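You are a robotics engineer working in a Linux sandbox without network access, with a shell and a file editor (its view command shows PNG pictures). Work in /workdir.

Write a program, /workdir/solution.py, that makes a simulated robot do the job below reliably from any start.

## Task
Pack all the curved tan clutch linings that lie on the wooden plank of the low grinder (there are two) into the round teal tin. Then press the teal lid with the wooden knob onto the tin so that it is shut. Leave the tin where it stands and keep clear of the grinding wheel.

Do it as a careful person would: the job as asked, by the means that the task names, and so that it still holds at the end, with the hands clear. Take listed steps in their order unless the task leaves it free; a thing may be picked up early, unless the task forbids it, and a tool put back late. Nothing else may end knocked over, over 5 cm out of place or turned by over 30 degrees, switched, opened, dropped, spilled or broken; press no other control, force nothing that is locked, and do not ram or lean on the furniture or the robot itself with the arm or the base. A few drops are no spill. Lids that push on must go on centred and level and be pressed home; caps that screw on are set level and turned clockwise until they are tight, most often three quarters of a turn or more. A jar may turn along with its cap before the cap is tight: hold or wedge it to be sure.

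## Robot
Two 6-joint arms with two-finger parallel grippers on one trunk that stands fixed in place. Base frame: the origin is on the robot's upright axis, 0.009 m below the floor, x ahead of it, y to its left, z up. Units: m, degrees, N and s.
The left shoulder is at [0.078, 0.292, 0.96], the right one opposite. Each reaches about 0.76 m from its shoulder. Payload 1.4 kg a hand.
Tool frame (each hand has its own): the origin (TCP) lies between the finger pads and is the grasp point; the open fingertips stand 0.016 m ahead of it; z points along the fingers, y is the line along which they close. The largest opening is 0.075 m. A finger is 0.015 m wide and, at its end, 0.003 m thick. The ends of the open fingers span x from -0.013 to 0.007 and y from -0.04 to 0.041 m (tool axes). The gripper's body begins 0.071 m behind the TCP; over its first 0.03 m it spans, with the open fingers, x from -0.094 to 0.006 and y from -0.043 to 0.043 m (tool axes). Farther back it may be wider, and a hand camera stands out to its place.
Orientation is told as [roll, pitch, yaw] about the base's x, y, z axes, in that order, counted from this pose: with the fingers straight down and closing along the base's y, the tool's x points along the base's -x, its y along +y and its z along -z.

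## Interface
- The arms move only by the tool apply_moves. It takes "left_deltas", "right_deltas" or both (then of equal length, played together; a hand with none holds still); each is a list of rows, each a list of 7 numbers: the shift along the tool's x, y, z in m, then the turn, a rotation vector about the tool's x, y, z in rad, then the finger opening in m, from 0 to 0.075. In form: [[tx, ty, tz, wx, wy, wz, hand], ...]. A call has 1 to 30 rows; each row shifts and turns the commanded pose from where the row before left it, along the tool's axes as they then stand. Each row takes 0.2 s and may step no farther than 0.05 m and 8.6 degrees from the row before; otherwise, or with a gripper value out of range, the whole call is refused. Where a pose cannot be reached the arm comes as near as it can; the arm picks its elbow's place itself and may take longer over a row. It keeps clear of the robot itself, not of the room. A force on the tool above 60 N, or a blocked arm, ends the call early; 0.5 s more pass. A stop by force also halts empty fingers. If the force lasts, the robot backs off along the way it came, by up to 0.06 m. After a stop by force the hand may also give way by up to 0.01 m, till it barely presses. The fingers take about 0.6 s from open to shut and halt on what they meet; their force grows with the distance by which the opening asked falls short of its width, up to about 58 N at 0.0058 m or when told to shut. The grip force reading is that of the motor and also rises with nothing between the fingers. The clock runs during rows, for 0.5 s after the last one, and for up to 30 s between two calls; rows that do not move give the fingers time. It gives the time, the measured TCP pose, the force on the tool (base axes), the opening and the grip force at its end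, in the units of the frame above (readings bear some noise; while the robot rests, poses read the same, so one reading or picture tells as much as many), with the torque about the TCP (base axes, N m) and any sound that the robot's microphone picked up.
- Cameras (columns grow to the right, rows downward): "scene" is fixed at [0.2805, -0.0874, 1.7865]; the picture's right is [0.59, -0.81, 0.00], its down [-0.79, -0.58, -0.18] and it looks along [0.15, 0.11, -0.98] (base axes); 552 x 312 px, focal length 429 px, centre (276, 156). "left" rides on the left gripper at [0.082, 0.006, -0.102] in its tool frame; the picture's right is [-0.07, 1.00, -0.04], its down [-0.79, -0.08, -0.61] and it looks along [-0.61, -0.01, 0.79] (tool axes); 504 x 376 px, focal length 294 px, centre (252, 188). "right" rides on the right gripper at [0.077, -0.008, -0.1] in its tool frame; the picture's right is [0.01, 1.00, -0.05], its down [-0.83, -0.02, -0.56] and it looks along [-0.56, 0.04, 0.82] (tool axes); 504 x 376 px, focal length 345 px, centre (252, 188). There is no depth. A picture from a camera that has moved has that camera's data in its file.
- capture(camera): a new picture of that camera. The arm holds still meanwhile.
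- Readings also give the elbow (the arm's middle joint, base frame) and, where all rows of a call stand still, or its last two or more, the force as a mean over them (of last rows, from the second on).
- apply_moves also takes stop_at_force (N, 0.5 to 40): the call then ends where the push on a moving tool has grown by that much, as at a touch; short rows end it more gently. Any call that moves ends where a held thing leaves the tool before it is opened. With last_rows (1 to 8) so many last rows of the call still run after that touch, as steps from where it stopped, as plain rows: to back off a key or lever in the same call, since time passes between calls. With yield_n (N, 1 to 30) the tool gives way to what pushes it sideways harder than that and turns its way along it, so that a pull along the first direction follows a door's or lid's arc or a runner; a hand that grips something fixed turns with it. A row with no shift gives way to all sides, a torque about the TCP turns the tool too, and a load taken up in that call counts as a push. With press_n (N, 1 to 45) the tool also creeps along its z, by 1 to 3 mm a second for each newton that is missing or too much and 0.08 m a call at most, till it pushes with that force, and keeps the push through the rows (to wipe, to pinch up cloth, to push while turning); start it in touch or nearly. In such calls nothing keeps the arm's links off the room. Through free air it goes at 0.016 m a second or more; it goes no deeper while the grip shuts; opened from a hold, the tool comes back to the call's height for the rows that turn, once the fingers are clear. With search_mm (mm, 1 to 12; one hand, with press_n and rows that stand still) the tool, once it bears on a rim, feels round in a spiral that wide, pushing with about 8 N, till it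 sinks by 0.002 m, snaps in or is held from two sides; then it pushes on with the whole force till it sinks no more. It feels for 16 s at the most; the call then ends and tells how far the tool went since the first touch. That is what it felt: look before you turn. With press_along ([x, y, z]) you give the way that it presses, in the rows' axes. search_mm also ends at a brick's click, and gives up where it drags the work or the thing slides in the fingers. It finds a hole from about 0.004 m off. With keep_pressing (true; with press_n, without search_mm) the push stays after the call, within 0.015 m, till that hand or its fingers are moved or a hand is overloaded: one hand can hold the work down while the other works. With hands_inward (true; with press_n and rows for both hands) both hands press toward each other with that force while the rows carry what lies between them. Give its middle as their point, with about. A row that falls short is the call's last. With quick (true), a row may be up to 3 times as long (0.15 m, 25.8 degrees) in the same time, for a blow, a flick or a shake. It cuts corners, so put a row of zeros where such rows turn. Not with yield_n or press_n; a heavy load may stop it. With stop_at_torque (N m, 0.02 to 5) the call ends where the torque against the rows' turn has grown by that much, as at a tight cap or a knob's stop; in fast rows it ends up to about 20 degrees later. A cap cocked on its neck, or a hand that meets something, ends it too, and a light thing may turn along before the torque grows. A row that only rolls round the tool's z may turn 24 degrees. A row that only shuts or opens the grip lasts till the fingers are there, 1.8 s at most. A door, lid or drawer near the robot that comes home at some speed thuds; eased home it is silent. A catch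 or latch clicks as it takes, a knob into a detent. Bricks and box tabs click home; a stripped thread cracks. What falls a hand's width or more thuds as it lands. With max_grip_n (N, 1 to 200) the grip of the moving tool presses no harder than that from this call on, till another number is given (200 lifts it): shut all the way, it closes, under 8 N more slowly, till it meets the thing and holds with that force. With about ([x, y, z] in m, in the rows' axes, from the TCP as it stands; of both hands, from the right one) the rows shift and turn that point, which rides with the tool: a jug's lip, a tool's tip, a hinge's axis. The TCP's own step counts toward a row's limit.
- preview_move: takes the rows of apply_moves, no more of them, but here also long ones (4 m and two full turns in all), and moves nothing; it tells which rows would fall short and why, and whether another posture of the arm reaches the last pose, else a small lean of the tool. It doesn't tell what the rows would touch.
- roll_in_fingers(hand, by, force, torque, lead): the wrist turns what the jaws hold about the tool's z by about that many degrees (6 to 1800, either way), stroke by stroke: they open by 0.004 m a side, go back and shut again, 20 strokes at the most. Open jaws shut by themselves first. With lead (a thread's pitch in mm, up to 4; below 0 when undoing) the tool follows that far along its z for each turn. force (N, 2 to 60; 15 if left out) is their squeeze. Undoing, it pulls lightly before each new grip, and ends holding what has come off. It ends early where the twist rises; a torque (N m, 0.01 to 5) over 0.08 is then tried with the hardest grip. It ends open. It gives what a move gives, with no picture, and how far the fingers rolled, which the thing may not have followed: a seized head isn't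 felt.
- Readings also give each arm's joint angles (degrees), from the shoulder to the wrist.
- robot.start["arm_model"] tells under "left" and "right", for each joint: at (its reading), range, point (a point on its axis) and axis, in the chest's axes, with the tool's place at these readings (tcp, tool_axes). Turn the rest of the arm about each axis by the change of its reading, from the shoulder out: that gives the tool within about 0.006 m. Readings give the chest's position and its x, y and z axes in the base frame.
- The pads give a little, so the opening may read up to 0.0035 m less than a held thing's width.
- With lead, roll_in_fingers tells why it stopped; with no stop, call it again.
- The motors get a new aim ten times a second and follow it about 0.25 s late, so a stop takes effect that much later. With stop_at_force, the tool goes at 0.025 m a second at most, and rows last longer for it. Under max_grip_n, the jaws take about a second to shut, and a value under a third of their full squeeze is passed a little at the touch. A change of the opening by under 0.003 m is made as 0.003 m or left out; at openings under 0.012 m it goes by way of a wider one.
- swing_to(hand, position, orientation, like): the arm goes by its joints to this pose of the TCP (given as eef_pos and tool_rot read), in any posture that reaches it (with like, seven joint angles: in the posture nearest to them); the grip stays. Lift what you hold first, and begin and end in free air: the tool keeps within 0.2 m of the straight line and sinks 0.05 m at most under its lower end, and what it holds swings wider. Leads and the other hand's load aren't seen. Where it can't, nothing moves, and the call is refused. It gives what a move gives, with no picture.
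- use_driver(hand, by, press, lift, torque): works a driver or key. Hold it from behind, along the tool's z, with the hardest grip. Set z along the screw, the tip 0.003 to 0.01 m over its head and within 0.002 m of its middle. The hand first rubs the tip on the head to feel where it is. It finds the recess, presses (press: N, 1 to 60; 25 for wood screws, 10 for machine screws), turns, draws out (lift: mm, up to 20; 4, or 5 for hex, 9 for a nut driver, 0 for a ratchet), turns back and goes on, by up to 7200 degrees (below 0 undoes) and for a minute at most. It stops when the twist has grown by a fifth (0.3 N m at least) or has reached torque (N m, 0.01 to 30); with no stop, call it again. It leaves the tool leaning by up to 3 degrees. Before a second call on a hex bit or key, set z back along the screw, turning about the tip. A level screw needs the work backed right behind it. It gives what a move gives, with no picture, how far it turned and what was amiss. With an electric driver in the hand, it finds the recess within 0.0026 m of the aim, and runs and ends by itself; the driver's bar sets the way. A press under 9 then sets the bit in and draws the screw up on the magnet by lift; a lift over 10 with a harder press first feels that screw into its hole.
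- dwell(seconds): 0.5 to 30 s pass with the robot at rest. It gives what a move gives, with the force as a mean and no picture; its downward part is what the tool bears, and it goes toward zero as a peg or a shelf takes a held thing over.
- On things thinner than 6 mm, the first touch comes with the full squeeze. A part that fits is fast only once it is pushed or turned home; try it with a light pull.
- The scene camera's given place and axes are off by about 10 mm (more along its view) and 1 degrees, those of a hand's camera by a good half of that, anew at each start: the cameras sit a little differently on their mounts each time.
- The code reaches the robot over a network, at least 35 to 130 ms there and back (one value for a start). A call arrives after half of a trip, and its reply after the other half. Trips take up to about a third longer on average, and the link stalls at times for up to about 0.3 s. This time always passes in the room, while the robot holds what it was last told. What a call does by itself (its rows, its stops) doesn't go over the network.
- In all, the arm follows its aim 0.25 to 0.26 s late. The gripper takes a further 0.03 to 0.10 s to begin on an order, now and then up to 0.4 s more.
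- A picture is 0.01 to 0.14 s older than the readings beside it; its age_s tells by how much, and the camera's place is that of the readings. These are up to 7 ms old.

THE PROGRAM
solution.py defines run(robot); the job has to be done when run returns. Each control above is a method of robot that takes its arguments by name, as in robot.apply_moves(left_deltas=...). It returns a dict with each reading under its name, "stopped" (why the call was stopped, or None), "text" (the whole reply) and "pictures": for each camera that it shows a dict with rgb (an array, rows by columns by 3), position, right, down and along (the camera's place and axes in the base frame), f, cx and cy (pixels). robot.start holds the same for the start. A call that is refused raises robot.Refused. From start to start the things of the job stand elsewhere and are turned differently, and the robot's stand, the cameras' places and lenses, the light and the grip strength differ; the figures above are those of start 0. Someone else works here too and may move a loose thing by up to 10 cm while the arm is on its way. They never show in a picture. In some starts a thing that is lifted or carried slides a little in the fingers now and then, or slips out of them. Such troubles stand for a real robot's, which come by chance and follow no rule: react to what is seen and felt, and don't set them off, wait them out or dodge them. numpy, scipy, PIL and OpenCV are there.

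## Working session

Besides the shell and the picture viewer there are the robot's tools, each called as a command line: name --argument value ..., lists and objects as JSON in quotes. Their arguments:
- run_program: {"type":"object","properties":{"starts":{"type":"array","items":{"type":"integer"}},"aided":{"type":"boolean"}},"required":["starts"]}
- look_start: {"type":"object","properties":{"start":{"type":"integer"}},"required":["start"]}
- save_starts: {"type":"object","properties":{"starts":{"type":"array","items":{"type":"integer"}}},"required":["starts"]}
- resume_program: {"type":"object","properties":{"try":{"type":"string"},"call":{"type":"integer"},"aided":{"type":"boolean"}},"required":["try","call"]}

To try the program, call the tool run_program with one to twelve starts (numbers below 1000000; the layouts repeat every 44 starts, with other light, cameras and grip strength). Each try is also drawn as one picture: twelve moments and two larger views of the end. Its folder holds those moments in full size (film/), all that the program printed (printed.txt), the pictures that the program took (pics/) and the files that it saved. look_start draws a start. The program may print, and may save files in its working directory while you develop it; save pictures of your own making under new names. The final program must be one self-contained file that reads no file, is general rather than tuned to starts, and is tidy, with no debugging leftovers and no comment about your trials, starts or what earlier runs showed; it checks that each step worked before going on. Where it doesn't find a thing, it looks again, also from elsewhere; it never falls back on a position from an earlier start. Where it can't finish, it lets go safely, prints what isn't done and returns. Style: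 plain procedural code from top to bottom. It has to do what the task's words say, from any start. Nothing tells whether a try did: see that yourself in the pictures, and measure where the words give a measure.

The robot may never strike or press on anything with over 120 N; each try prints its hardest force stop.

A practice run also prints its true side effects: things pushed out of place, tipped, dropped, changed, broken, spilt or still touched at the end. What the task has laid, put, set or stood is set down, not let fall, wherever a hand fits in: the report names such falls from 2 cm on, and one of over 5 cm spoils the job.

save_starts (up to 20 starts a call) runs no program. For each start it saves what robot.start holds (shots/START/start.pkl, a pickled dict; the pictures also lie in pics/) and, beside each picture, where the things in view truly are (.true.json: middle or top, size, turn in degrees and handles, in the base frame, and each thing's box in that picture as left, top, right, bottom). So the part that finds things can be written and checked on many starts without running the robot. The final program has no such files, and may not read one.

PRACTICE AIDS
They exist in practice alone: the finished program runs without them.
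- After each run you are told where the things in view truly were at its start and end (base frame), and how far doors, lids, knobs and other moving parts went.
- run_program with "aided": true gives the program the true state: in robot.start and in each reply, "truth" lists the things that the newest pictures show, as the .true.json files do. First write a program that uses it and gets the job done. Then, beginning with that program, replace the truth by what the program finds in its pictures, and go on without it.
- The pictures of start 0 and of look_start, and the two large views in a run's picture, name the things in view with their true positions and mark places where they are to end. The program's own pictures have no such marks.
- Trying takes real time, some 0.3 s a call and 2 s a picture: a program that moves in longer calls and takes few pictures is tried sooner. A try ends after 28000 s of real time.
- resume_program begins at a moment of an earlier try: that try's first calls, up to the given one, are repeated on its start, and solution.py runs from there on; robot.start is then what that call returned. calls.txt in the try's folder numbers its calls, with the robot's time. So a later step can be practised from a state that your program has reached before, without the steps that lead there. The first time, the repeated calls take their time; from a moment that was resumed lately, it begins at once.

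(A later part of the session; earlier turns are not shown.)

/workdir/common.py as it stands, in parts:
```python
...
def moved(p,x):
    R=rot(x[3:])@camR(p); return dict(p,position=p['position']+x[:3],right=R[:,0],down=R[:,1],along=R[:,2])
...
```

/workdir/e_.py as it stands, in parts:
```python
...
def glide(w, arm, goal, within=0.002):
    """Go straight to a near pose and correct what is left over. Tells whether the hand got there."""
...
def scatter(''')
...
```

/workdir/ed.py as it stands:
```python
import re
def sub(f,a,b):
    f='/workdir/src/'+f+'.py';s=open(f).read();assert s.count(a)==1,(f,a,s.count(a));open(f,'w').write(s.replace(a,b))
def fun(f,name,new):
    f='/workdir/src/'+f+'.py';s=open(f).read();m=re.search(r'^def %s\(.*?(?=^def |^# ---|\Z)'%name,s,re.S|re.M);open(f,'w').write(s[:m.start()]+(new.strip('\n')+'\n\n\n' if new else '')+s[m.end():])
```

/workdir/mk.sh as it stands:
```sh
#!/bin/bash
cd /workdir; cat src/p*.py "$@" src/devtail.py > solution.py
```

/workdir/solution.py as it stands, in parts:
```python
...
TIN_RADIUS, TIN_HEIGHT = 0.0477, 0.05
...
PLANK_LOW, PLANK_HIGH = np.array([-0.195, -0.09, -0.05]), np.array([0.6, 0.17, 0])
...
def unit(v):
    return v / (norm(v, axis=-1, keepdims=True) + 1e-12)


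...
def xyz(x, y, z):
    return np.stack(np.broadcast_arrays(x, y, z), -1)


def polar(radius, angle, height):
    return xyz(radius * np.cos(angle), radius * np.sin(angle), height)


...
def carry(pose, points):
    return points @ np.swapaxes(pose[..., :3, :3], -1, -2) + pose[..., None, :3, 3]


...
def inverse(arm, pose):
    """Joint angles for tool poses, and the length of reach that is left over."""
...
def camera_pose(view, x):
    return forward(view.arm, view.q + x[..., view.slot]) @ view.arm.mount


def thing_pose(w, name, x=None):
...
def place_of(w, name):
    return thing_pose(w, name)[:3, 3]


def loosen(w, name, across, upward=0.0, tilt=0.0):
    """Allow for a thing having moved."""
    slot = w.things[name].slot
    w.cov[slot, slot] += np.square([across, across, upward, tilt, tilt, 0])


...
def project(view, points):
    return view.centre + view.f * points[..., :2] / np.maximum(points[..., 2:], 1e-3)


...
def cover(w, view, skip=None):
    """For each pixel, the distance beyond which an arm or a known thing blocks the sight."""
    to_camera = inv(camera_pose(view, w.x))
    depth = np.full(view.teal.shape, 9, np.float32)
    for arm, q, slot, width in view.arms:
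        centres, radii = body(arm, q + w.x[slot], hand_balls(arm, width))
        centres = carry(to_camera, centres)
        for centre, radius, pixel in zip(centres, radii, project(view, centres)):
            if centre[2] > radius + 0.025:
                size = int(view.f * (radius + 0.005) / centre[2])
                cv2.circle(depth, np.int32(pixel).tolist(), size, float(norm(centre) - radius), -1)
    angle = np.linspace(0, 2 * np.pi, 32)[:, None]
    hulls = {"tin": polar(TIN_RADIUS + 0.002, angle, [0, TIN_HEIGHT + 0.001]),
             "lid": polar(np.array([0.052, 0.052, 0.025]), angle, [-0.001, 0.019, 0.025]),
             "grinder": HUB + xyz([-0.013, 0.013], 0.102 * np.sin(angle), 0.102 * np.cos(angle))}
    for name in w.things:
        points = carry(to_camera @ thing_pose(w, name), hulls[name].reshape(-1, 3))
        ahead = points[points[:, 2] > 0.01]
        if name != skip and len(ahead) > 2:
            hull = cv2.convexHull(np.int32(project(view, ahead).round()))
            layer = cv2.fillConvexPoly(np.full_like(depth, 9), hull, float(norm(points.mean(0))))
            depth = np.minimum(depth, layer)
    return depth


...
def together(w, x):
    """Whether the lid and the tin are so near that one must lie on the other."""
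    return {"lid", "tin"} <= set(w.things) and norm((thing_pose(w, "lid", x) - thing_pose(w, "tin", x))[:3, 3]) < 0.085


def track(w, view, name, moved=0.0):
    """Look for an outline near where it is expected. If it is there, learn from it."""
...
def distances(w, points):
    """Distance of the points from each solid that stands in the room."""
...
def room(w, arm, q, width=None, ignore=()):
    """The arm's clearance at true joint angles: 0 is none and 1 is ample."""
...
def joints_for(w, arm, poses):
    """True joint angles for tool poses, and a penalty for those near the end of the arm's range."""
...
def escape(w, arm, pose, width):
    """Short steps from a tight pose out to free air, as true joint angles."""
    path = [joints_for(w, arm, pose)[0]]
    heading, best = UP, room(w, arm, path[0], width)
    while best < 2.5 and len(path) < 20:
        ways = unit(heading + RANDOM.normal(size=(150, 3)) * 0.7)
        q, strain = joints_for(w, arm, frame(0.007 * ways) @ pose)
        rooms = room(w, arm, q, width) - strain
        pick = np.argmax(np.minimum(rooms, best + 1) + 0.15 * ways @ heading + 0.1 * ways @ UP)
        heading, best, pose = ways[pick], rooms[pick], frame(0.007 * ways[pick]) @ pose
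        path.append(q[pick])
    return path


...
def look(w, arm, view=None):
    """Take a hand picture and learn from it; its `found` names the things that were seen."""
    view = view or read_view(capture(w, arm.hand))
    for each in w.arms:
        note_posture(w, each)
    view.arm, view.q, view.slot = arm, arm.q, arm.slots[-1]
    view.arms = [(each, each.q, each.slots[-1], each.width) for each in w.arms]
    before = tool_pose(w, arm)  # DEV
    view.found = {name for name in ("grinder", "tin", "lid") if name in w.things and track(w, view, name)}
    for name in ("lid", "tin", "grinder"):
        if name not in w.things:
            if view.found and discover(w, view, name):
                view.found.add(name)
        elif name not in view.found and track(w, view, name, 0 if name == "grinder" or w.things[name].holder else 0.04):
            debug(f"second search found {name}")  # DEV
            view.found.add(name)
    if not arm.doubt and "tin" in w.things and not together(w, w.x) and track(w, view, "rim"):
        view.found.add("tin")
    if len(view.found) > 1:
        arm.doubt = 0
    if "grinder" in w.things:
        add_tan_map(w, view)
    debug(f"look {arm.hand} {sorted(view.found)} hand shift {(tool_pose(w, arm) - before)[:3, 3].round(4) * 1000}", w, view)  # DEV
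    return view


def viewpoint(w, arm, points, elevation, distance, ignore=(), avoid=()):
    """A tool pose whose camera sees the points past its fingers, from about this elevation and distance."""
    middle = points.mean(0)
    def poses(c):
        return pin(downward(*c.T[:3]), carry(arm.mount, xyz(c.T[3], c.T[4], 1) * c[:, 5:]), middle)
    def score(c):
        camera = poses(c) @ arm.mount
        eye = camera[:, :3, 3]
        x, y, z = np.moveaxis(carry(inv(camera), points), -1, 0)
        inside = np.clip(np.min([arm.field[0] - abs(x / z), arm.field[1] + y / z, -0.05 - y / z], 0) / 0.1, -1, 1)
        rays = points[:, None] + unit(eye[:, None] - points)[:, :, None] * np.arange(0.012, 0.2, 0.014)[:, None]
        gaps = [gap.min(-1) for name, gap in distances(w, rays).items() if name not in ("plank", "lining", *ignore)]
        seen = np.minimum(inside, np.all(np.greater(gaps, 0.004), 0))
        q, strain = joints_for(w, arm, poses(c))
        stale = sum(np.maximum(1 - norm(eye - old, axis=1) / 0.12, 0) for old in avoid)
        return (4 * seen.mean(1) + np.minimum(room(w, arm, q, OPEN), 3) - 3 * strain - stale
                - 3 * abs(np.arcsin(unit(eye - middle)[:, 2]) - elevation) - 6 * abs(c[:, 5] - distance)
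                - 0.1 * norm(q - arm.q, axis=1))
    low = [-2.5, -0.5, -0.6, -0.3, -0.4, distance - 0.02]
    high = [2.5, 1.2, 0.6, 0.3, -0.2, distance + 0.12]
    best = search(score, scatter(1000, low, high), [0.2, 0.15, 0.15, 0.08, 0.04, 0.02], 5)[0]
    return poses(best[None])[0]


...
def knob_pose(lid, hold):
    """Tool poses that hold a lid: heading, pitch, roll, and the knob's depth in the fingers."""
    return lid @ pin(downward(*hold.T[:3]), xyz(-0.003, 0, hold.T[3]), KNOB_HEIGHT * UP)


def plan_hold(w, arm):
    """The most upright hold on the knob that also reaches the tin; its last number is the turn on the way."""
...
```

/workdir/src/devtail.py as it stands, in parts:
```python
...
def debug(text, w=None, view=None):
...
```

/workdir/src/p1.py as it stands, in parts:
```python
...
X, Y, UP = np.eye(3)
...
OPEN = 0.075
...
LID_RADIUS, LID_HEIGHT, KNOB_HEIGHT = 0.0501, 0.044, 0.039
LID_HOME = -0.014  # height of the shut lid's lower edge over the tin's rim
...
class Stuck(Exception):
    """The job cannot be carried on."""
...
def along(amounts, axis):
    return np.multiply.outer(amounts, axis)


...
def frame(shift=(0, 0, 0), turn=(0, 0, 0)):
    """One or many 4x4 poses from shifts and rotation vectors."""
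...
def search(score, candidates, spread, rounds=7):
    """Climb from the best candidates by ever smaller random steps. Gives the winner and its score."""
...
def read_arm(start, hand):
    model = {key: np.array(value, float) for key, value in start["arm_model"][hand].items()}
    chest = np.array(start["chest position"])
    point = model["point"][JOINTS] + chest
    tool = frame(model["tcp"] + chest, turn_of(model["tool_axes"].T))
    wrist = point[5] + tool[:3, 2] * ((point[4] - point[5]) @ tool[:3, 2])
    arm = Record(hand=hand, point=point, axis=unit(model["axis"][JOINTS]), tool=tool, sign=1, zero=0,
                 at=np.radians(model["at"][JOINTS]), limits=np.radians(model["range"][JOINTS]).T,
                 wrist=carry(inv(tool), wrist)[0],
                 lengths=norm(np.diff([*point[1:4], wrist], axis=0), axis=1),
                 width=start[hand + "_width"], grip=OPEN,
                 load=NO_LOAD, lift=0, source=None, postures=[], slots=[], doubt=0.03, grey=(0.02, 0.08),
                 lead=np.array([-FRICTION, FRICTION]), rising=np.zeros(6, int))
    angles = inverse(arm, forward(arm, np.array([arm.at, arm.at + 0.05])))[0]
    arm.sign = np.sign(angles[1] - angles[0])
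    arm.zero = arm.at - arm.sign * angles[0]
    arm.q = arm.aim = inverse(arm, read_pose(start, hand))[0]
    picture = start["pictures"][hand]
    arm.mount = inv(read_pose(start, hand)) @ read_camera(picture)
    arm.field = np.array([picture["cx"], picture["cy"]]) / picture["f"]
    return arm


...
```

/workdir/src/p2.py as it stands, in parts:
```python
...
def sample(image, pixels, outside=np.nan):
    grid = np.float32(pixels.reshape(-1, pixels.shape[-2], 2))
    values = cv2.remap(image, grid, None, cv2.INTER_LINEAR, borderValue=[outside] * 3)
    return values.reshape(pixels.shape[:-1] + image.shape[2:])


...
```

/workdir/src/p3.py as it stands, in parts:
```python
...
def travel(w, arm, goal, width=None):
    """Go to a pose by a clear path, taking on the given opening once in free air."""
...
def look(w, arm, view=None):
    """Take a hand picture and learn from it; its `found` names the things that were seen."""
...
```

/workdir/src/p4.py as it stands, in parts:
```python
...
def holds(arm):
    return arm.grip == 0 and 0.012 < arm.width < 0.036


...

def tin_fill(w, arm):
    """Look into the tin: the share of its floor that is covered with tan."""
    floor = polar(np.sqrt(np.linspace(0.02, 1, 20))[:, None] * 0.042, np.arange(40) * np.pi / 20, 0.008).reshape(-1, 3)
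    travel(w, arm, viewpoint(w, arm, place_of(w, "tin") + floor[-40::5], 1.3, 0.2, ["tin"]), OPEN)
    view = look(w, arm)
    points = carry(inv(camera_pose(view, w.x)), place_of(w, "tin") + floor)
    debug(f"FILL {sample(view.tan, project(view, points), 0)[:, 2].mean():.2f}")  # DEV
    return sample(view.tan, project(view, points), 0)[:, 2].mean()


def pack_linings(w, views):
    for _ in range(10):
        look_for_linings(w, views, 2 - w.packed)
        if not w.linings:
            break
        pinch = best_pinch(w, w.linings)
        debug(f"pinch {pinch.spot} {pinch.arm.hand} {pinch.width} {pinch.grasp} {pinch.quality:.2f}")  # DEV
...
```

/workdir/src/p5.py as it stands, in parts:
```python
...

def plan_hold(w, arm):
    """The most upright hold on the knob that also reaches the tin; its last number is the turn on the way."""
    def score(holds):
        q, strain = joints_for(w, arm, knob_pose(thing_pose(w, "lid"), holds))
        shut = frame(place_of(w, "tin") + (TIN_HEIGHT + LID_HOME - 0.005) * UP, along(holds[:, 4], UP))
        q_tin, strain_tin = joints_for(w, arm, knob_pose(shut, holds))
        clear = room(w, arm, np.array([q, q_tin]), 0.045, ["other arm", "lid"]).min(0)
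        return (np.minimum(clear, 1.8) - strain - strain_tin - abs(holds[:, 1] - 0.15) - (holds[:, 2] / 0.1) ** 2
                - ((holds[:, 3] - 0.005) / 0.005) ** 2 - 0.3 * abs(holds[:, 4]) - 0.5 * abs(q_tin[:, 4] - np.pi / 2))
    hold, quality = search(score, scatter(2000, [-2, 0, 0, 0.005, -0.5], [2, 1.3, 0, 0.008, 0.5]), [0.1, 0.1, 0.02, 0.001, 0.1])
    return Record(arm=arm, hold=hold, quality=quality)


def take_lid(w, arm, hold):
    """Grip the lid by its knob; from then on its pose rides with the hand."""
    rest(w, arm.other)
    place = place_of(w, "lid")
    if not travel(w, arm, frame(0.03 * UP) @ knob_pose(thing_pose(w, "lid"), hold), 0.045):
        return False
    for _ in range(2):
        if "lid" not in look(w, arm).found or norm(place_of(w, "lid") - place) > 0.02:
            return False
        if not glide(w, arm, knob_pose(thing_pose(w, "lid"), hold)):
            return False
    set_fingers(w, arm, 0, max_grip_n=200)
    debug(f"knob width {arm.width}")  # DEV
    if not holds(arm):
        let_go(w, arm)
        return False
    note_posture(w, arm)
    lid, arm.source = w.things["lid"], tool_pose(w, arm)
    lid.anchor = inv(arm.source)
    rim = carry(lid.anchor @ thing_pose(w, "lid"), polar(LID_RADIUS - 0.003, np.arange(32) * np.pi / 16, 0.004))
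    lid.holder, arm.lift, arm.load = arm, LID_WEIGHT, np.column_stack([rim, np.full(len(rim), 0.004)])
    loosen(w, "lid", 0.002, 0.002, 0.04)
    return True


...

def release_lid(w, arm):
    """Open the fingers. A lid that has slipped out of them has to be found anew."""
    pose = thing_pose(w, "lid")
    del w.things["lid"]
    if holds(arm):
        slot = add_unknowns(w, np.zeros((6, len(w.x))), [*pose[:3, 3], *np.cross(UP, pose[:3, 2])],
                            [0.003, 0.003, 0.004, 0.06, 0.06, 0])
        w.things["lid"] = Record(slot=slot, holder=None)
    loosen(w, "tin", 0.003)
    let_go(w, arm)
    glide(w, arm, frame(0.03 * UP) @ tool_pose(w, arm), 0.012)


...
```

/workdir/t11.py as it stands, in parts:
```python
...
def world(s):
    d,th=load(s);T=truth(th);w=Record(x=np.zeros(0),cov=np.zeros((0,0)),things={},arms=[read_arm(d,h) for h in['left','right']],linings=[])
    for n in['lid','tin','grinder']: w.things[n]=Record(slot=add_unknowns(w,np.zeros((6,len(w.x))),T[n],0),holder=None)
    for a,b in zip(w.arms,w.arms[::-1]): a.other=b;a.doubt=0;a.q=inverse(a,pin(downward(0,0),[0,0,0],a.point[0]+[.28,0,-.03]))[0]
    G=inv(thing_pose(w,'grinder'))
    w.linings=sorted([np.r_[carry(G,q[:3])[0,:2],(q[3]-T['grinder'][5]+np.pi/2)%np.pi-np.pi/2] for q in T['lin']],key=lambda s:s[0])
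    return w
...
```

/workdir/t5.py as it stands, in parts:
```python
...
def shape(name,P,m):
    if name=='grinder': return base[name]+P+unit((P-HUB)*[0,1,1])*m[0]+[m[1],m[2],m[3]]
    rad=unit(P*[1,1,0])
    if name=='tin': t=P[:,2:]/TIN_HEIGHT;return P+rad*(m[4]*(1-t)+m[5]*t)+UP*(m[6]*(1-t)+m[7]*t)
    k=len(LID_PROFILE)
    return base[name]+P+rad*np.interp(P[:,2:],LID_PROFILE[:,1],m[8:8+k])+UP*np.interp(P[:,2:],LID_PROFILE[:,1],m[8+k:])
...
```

View /workdir/g.jpg

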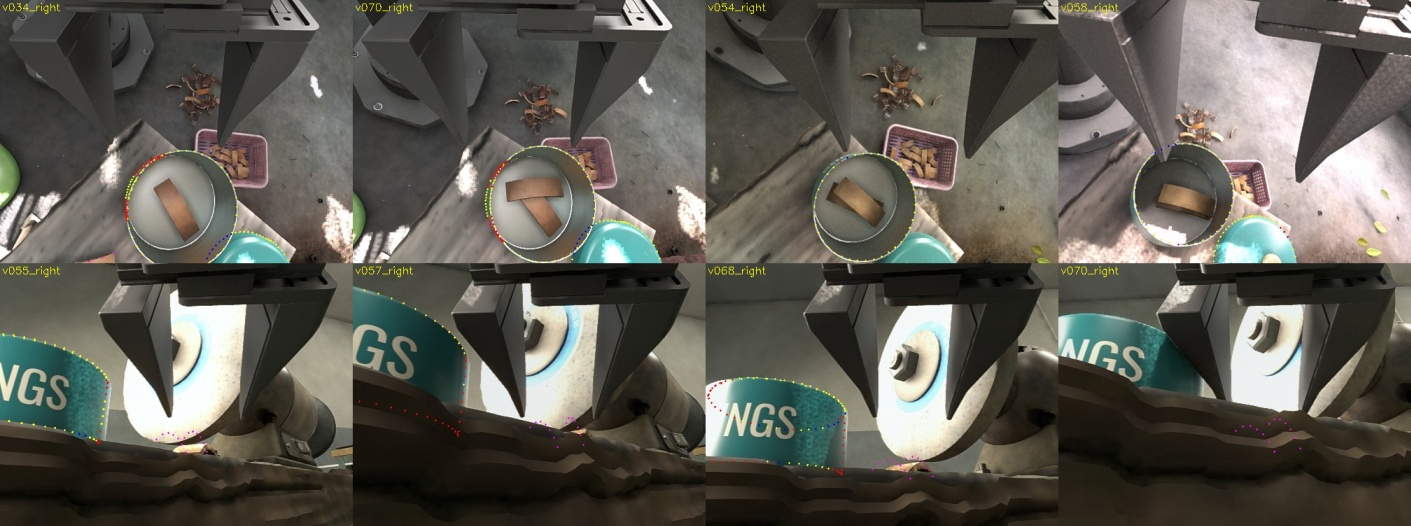

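```bash
cd /workdir && cat t11.py | head -30; cat > e.py <<'EOF'
from ed import *
sub('p2','''    for name in w.things:
        points = carry(to_camera @ thing_pose(w, name), hulls[name].reshape(-1, 3))
        ahead = points[points[:, 2] > 0.01]
        if name != skip and len(ahead) > 2:
            hull = cv2.convexHull(np.int32(project(view, ahead).round()))
            layer = cv2.fillConvexPoly(np.full_like(depth, 9), hull, float(norm(points.mean(0))))
            depth = np.minimum(depth, layer)
    return depth
''','''    solids = [carry(to_camera @ thing_pose(w, name), hulls[name].reshape(-1, 3)) for name in w.things if name != skip]
    blocks = [(points, norm(points.mean(0))) for points in solids]
    if eye_height(w, inv(to_camera)) < 0.005:
        edge = xyz(np.linspace(PLANK_LOW[0], PLANK_HIGH[0], 200)[:, None], PLANK_LOW[1] + 0.015, [-0.05, 0.005])
        blocks.append((carry(to_camera @ thing_pose(w, "grinder"), edge.reshape(-1, 3)), 0))
    for points, distance in blocks:
        ahead = points[points[:, 2] > 0.01]
        if len(ahead) > 2:
            hull = cv2.convexHull(np.int32(project(view, ahead).round()))
            depth = np.minimum(depth, cv2.fillConvexPoly(np.full_like(depth, 9), hull, float(distance)))
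    return depth
''')
sub('p1','''def loosen(''','''def eye_height(w, camera):
    """How far a camera is above the plank."""
    return camera[..., 2, 3] - (place_of(w, "grinder")[2] if "grinder" in w.things else 0)


def loosen(''')
sub('p3','while best < 2.5 and len(path) < 20:','while (best < 2.5 or eye_height(w, pose @ arm.mount) < 0.025) and len(path) < 20:')
sub('p3','pick = np.argmax(np.minimum(rooms, best + 1) +','pick = np.argmax(np.minimum(rooms, min(best + 1, 3)) +')
sub('p3','''    if not arm.doubt and "tin" in w.things and not together(w, w.x) and track(w, view, "rim"):
''','''    over_rim = eye_height(w, camera_pose(view, w.x)) > TIN_HEIGHT + 0.01
    if over_rim and not arm.doubt and "tin" in w.things and not together(w, w.x) and track(w, view, "rim"):
''')
sub('p3','''def viewpoint(''','''def unblocked(w, eyes, points, ignore):
    """Which of the points can be seen from each of the eyes."""
    rays = np.linspace(points, eyes[:, None], 20, axis=-2)[..., 1:-4, :]
    gaps = [gap.min(-1) for name, gap in distances(w, rays).items() if name not in ("plank", "lining", *ignore)]
    return np.min(gaps, 0) > 0.004 if gaps else np.ones(rays.shape[:2], bool)


def viewpoint(''')
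sub('p3','''        rays = points[:, None] + unit(eye[:, None] - points)[:, :, None] * np.arange(0.012, 0.2, 0.014)[:, None]
        gaps = [gap.min(-1) for name, gap in distances(w, rays).items() if name not in ("plank", "lining", *ignore)]
        seen = np.minimum(inside, np.all(np.greater(gaps, 0.004), 0))
''','''        seen = np.minimum(inside, unblocked(w, eye, points, ignore))
''')
EOF
python3 e.py; ./mk.sh; cat > t30.py <<'EOF'
from t11 import *
import solution as S
from solution import *
for s in range(44):
    if s==38: continue
    w=world(s); w.linings=[]; out=f"{s:2d} lid {place_of(w,'lid').round(3)} "
    for arm in w.arms:
        p=plan_hold(w,arm); h=p.hold
        P=knob_pose(thing_pose(w,'lid'),h); q,spare=inverse(arm,P); st=joints_for(w,arm,P)[1]
        rim=place_of(w,'lid')+polar(0.05,np.arange(12)*np.pi/6,0.012)
        out+=f"| {arm.hand[0]} Q{p.quality:5.2f} pitch {h[1]:.2f} spare {spare*1000:3.0f} room {room(w,arm,q,0.045,['other arm','lid']):4.1f} see {unblocked(w,(P@arm.mount)[None,:3,3],rim,['lid']).mean():.1f} "
    print(out)
EOF
OMP_NUM_THREADS=1 python3 t30.py
```

```text
from dev import *
def world(s):
    d,th=load(s);T=truth(th);w=Record(x=np.zeros(0),cov=np.zeros((0,0)),things={},arms=[read_arm(d,h) for h in['left','right']],linings=[])
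    for n in['lid','tin','grinder']: w.things[n]=Record(slot=add_unknowns(w,np.zeros((6,len(w.x))),T[n],0),holder=None)
    for a,b in zip(w.arms,w.arms[::-1]): a.other=b;a.doubt=0;a.q=inverse(a,pin(downward(0,0),[0,0,0],a.point[0]+[.28,0,-.03]))[0]
    G=inv(thing_pose(w,'grinder'))
    w.linings=sorted([np.r_[carry(G,q[:3])[0,:2],(q[3]-T['grinder'][5]+np.pi/2)%np.pi-np.pi/2] for q in T['lin']],key=lambda s:s[0])
    return w
if __name__=='__main__':
  for s in STARTS[int(sys.argv[1])::2]:
    w=world(s);row='';t=time.time()
    for spot in w.linings:
        r=[(*plan_pinch(w,a,spot,wd),a,wd) for a in w.arms for wd in(.036,.046,.058)];g,q,a,wd=max(r,key=lambda r:r[1])
        C,rad=body(a,inverse(a,pinch_pose(w,spot,g,wd))[0],hand_balls(a,wd));D={k[:3]:int((v-rad).min()*1000) for k,v in distances(w,C).items()}
        row+=f" | ({spot[0]*1000:4.0f},{spot[1]*1000:4.0f},{np.degrees(spot[2]):4.0f}) {a.hand[0]} {wd} q={q:5.2f} psi{(np.degrees(g[0])+90)%180-90:4.0f} th{np.degrees(g[1]):4.0f} ro{np.degrees(g[2]):4.0f} s{g[3]*1000:3.0f} w{D['gri']:3d} t{D['tin']:3d} l{D['lin']:2d}"
    print(f'{s:2d}',row,round(time.time()-t))
 0 lid [0.634 0.048 0.559] | l Q 0.31 pitch 0.92 spare  44 room  2.1 see 1.0 | r Q-0.73 pitch 0.96 spare   3 room  1.1 see 0.8 
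 1 lid [0.628 0.018 0.558] | l Q 0.25 pitch 0.93 spare  37 room  2.0 see 1.0 | r Q 0.07 pitch 0.93 spare  20 room  1.3 see 0.7 
 2 lid [0.581 0.135 0.55 ] | l Q 0.79 pitch 0.55 spare  60 room  3.6 see 1.0 | r Q-1.85 pitch 1.01 spare   3 room  0.2 see 0.6 
 3 lid [0.591 0.062 0.549] | l Q 0.58 pitch 0.75 spare  60 room  2.8 see 1.0 | r Q 0.11 pitch 0.89 spare  21 room  1.2 see 0.6 
 4 lid [ 0.671 -0.012  0.548] | l Q-1.37 pitch 1.12 spare   3 room  1.1 see 1.0 | r Q-1.36 pitch 1.01 spare   3 room  0.6 see 0.5 
 5 lid [0.662 0.006 0.559] | l Q-0.05 pitch 1.09 spare  17 room  1.3 see 1.0 | r Q-1.48 pitch 1.00 spare   3 room  0.5 see 0.5 
 6 lid [0.644 0.091 0.552] | l Q 0.33 pitch 0.90 spare  44 room  2.3 see 1.0 | r Q-7.79 pitch 1.12 spare -11 room -0.4 see 0.0 
 7 lid [0.639 0.002 0.548] | l Q 0.11 pitch 1.01 spare  24 room  1.7 see 1.0 | r Q-0.29 pitch 0.92 spare   9 room  1.2 see 0.8 
 8 lid [0.602 0.116 0.546] | l Q 0.63 pitch 0.70 spare  60 room  3.1 see 1.0 | r Q-3.39 pitch 1.09 spare   3 room -1.0 see 0.0 
 9 lid [0.67  0.107 0.544] | l Q 0.16 pitch 0.95 spare  29 room  1.9 see 1.0 | r Q-15.78 pitch 1.10 spare -42 room  0.5 see 0.0 
10 lid [ 0.65  -0.02   0.544] | l Q-0.31 pitch 1.07 spare   8 room  1.3 see 1.0 | r Q-0.30 pitch 0.92 spare   9 room  1.3 see 0.7 
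11 lid [0.63  0.029 0.552] | l Q 0.27 pitch 0.91 spare  36 room  2.2 see 1.0 | r Q-0.21 pitch 0.91 spare   9 room  1.3 see 0.7 
12 lid [0.621 0.048 0.554] | l Q 0.37 pitch 0.90 spare  50 room  2.2 see 1.0 | r Q-0.30 pitch 0.95 spare   9 room  1.2 see 0.8 
13 lid [0.576 0.097 0.556] | l Q 0.76 pitch 0.57 spare  59 room  3.5 see 1.0 | r Q 0.10 pitch 0.93 spare  20 room  1.3 see 0.6 
14 lid [0.566 0.119 0.549] | l Q 0.85 pitch 0.50 spare  59 room  3.7 see 1.0 | r Q-0.25 pitch 0.92 spare   9 room  1.3 see 0.6 
15 lid [0.615 0.121 0.553] | l Q 0.58 pitch 0.75 spare  60 room  2.9 see 1.0 | r Q-5.84 pitch 1.11 spare  -5 room -0.3 see 0.4 
16 lid [0.651 0.07  0.559] | l Q 0.25 pitch 0.94 spare  39 room  2.0 see 1.0 | r Q-5.60 pitch 1.11 spare  -3 room -0.9 see 0.2 
17 lid [0.664 0.011 0.542] | l Q-0.28 pitch 1.09 spare  10 room  1.3 see 1.0 | r Q-2.84 pitch 1.07 spare   3 room -0.5 see 0.2 
18 lid [ 0.657 -0.019  0.544] | l Q-0.45 pitch 1.07 spare   4 room  1.3 see 1.0 | r Q-0.44 pitch 0.93 spare   4 room  1.3 see 0.7 
19 lid [0.596 0.08  0.546] | l Q 0.57 pitch 0.74 spare  60 room  2.9 see 1.0 | r Q-0.29 pitch 0.91 spare   7 room  1.2 see 0.6 
20 lid [0.662 0.044 0.558] | l Q 0.11 pitch 0.98 spare  23 room  1.9 see 1.0 | r Q-4.42 pitch 1.16 spare   3 room -1.4 see 0.0 
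21 lid [0.646 0.024 0.542] | l Q 0.11 pitch 0.99 spare  23 room  1.9 see 1.0 | r Q-1.76 pitch 1.02 spare   3 room  0.2 see 0.6 
22 lid [0.646 0.022 0.548] | l Q 0.12 pitch 0.98 spare  24 room  1.8 see 1.0 | r Q-1.01 pitch 0.95 spare   3 room  0.9 see 0.6 
23 lid [0.601 0.019 0.551] | l Q 0.39 pitch 0.88 spare  52 room  2.4 see 1.0 | r Q 0.19 pitch 0.86 spare  30 room  1.2 see 0.6 
24 lid [0.652 0.107 0.556] | l Q 0.33 pitch 0.96 spare  49 room  1.9 see 1.0 | r Q-10.58 pitch 1.11 spare -24 room  0.1 see 0.0 
25 lid [ 0.602 -0.016  0.551] | l Q 0.27 pitch 0.92 spare  40 room  2.2 see 1.0 | r Q 0.32 pitch 0.67 spare  20 room  1.2 see 0.6 
26 lid [0.658 0.022 0.56 ] | l Q 0.08 pitch 1.02 spare  23 room  1.5 see 1.0 | r Q-1.66 pitch 1.00 spare   3 room  0.2 see 0.5 
27 lid [0.593 0.091 0.554] | l Q 0.64 pitch 0.67 spare  59 room  3.2 see 1.0 | r Q-0.36 pitch 0.92 spare   7 room  1.3 see 0.7 
28 lid [0.632 0.102 0.545] | l Q 0.41 pitch 0.90 spare  55 room  2.3 see 1.0 | r Q-7.64 pitch 1.11 spare -11 room -0.3 see 0.3 
29 lid [0.586 0.011 0.547] | l Q 0.46 pitch 0.84 spare  55 room  2.5 see 1.0 | r Q 0.36 pitch 0.68 spare  22 room  1.3 see 0.5 
30 lid [0.63  0.115 0.559] | l Q 0.49 pitch 0.84 spare  60 room  2.4 see 1.0 | r Q-7.34 pitch 1.09 spare -11 room -0.5 see 0.0 
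31 lid [ 0.657 -0.033  0.56 ] | l Q-0.43 pitch 1.07 spare   5 room  1.3 see 1.0 | r Q-0.18 pitch 0.92 spare  12 room  1.3 see 0.6 
32 lid [0.669 0.039 0.552] | l Q 0.04 pitch 1.09 spare  20 room  1.3 see 1.0 | r Q-6.49 pitch 1.10 spare  -7 room -0.7 see 0.0 
33 lid [0.617 0.076 0.544] | l Q 0.45 pitch 0.84 spare  53 room  2.5 see 1.0 | r Q-1.36 pitch 1.00 spare   3 room  0.6 see 0.6 
34 lid [0.653 0.085 0.541] | l Q 0.21 pitch 0.90 spare  30 room  2.3 see 1.0 | r Q-10.05 pitch 1.10 spare -20 room -0.0 see 0.0 
35 lid [ 0.583 -0.022  0.555] | l Q 0.37 pitch 0.93 spare  55 room  2.2 see 1.0 | r Q 0.50 pitch 0.64 spare  35 room  1.3 see 0.5 
36 lid [0.583 0.053 0.558] | l Q 0.61 pitch 0.70 spare  60 room  3.1 see 1.0 | r Q 0.23 pitch 0.90 spare  37 room  1.2 see 0.8 
37 lid [0.644 0.035 0.547] | l Q 0.18 pitch 0.95 spare  29 room  1.9 see 1.0 | r Q-1.24 pitch 0.99 spare   3 room  0.6 see 0.6 
39 lid [0.593 0.001 0.557] | l Q 0.41 pitch 0.93 spare  58 room  2.2 see 1.0 | r Q 0.37 pitch 0.66 spare  21 room  1.3 see 0.5 
40 lid [0.577 0.086 0.555] | l Q 0.73 pitch 0.60 spare  59 room  3.4 see 1.0 | r Q 0.14 pitch 0.89 spare  21 room  1.3 see 0.6 
41 lid [0.653 0.055 0.559] | l Q 0.20 pitch 0.92 spare  30 room  2.0 see 1.0 | r Q-3.55 pitch 1.12 spare   3 room -1.2 see 0.0 
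42 lid [0.659 0.042 0.551] | l Q 0.10 pitch 0.96 spare  20 room  1.9 see 1.0 | r Q-4.02 pitch 1.13 spare   3 room -0.9 see 0.0 
43 lid [0.605 0.07  0.55 ] | l Q 0.53 pitch 0.80 spare  59 room  2.6 see 1.0 | r Q-0.29 pitch 0.90 spare   7 room  1.2 see 0.6 
```

```bash
cd /workdir && cat > e.py <<'EOF'
from ed import *
fun('p5','plan_hold','''
def plan_hold(w, arm):
    """The most upright hold on the knob that also reaches the tin; its last number is the turn on the way."""
    skirt = place_of(w, "lid") + polar(LID_RADIUS, np.arange(8) * np.pi / 4, 0.012)
    def score(holds):
        poses = knob_pose(thing_pose(w, "lid"), holds)
        q, strain = joints_for(w, arm, poses)
        shut = frame(place_of(w, "tin") + (TIN_HEIGHT + LID_HOME - 0.005) * UP, along(holds[:, 4], UP))
        q_tin, strain_tin = joints_for(w, arm, knob_pose(shut, holds))
        clear = room(w, arm, np.array([q, q_tin]), 0.045, ["other arm", "lid"]).min(0)
        seen = unblocked(w, (poses @ arm.mount)[:, :3, 3], skirt, ["lid"]).mean(1)
        return (np.minimum(clear, 1.8) + seen - strain - strain_tin - abs(holds[:, 1] - 0.15) - (holds[:, 2] / 0.1) ** 2
                - ((holds[:, 3] - 0.005) / 0.005) ** 2 - 0.3 * abs(holds[:, 4]) - 0.5 * abs(q_tin[:, 4] - np.pi / 2))
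    hold, quality = search(score, scatter(2000, [-2, 0, 0, 0.005, -0.5], [2, 1.3, 0, 0.008, 0.5]), [0.1, 0.1, 0.02, 0.001, 0.1])
    return Record(arm=arm, hold=hold, quality=quality - 0.3 * arm.misses)
''')
sub('p5','''    for _ in range(2):
        if "lid" not in look(w, arm).found or norm(place_of(w, "lid") - place) > 0.02:
            return False
        if not glide(w, arm, knob_pose(thing_pose(w, "lid"), hold)):
            return False
''','''    found = set()
    for _ in range(2):
        found |= look(w, arm).found
        if "lid" not in found or norm(place_of(w, "lid") - place) > 0.02:
            return False
        if not glide(w, arm, knob_pose(thing_pose(w, "lid"), hold)):
            return False
''')
sub('p5','''            release_lid(w, arm)
        rest''','''            release_lid(w, arm)
        else:
            arm.misses += 1
        rest''')
sub('p1','source=None, postures','source=None, misses=0, postures')
fun('p4','tin_fill','''
def tin_fill(w, arm):
    """Look into the tin: the share of its floor that is covered by something warmer in colour than its metal."""
    floor = polar(np.sqrt(np.linspace(0.02, 1, 20))[:, None] * 0.042, np.arange(40) * np.pi / 20, 0.008).reshape(-1, 3)
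    eyes = []
    for _ in range(3):
        travel(w, arm, viewpoint(w, arm, place_of(w, "tin") + floor[-40::5], 1.3, 0.2, ["tin"], eyes), OPEN)
        view = look(w, arm)
        eyes.append(camera_pose(view, w.x)[:3, 3])
        if "tin" in view.found:
            points = carry(inv(camera_pose(view, w.x)), place_of(w, "tin") + floor)
            warmth = np.log(sample(view.rgb, project(view, points)) + 8) @ [1, 0, -1]
            debug(f"FILL {np.mean(warmth > np.nanpercentile(warmth, 30) + 0.25):.2f}")  # DEV
            return np.mean(warmth > np.nanpercentile(warmth, 30) + 0.25)
    raise Stuck("the tin was lost from sight")
''')
EOF
python3 e.py; ./mk.sh; cat replay.py | head -40; cat snap.py
```

```text
# python3 -i style: replay(run, upto) re-runs a run's own solution.py against its log and returns the frames at that call
import pickle,os,sys,tempfile
class Stop(BaseException): pass
def replay(run,upto):
    L=pickle.load(open(run+'/log.pkl','rb'));G={'__name__':'sol'};exec(compile(open(run+'/solution.py').read(),run+'/solution.py','exec'),G);frames={}
    class Fake:
        start=L[0][2];Refused=KeyError;i=0
        def __getattr__(s,n):
            def f(**k):
                s.i+=1
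                if s.i>upto or s.i>=len(L):
                    fr=sys._getframe(1)
                    while fr: frames.setdefault(fr.f_code.co_name,dict(fr.f_locals));fr=fr.f_back
                    raise Stop
                assert L[s.i][0]==n,(s.i,n);G['LOG'].append(L[s.i]);return L[s.i][2]
            return f
    G['debug']=lambda *a:None;G['debug_track']=lambda **k:None
    try: G['real_run'](Fake())
    except Stop: pass
    G['w']=G['WORLD'][0];G['L']=L
    return G,frames
# snapshots of the state before each look of a run -> snaps/RUN.pkl
import pickle,os,sys,copy,numpy as np
class Stop(BaseException): pass
def snap(run):
    L=pickle.load(open(run+'/log.pkl','rb'));G={'__name__':'sol'};exec(compile(open(run+'/solution.py').read(),run+'/solution.py','exec'),G);S={}
    class Fake:
        start=L[0][2];Refused=KeyError;i=0
        def __getattr__(s,n):
            def f(**k):
                s.i+=1
                if s.i>=len(L) or L[s.i][0]!=n: raise Stop
                if n=='capture' and sys._getframe(2).f_code.co_name=='look':
                    w=G['WORLD'][0];w.robot=None;S[s.i]=(pickle.dumps(w),k['camera'],L[s.i][2]['pictures'][k['camera']]);w.robot=s
                G['LOG'].append(L[s.i]);return L[s.i][2]
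            return f
    G['debug']=lambda *a:None;G['debug_track']=lambda **k:None
    try: G['real_run'](Fake())
    except Stop: pass
    os.makedirs('snaps',exist_ok=True);pickle.dump(S,open('snaps/'+os.path.basename(run)+'.pkl','wb'));print(run,len(S))
for r in sys.argv[1:]: snap(r)
```

```bash
cd /workdir && cat > br.sh <<'EOF'
#!/bin/bash
# brief log of many runs
for r in "$@"; do echo "== $r"; grep -v "glide\|route\|refined\|  then\|] push\|] look\|peek\|] lining\|knob width\|close look\|STROKE" runs/$r/dbg.txt | python3 -c "
import sys,re
o=[]
for l in sys.stdin:
    l=re.sub(r' t=\d+','',l.strip());l=re.sub(r' +',' ',l)
    l=re.sub(r'(pinch|lay|hold \w+|PUSH \w+ \S+ \S+) .*\] (\S+)$',r'\1 \2',l);l=re.sub(r' moved.*','',l);l=re.sub(r' tilt \[-?0\. -?0\.\]','',l)
    o.append(l)
print('; '.join(o))"; done
EOF
chmod +x br.sh
```

```text
(no output)
```

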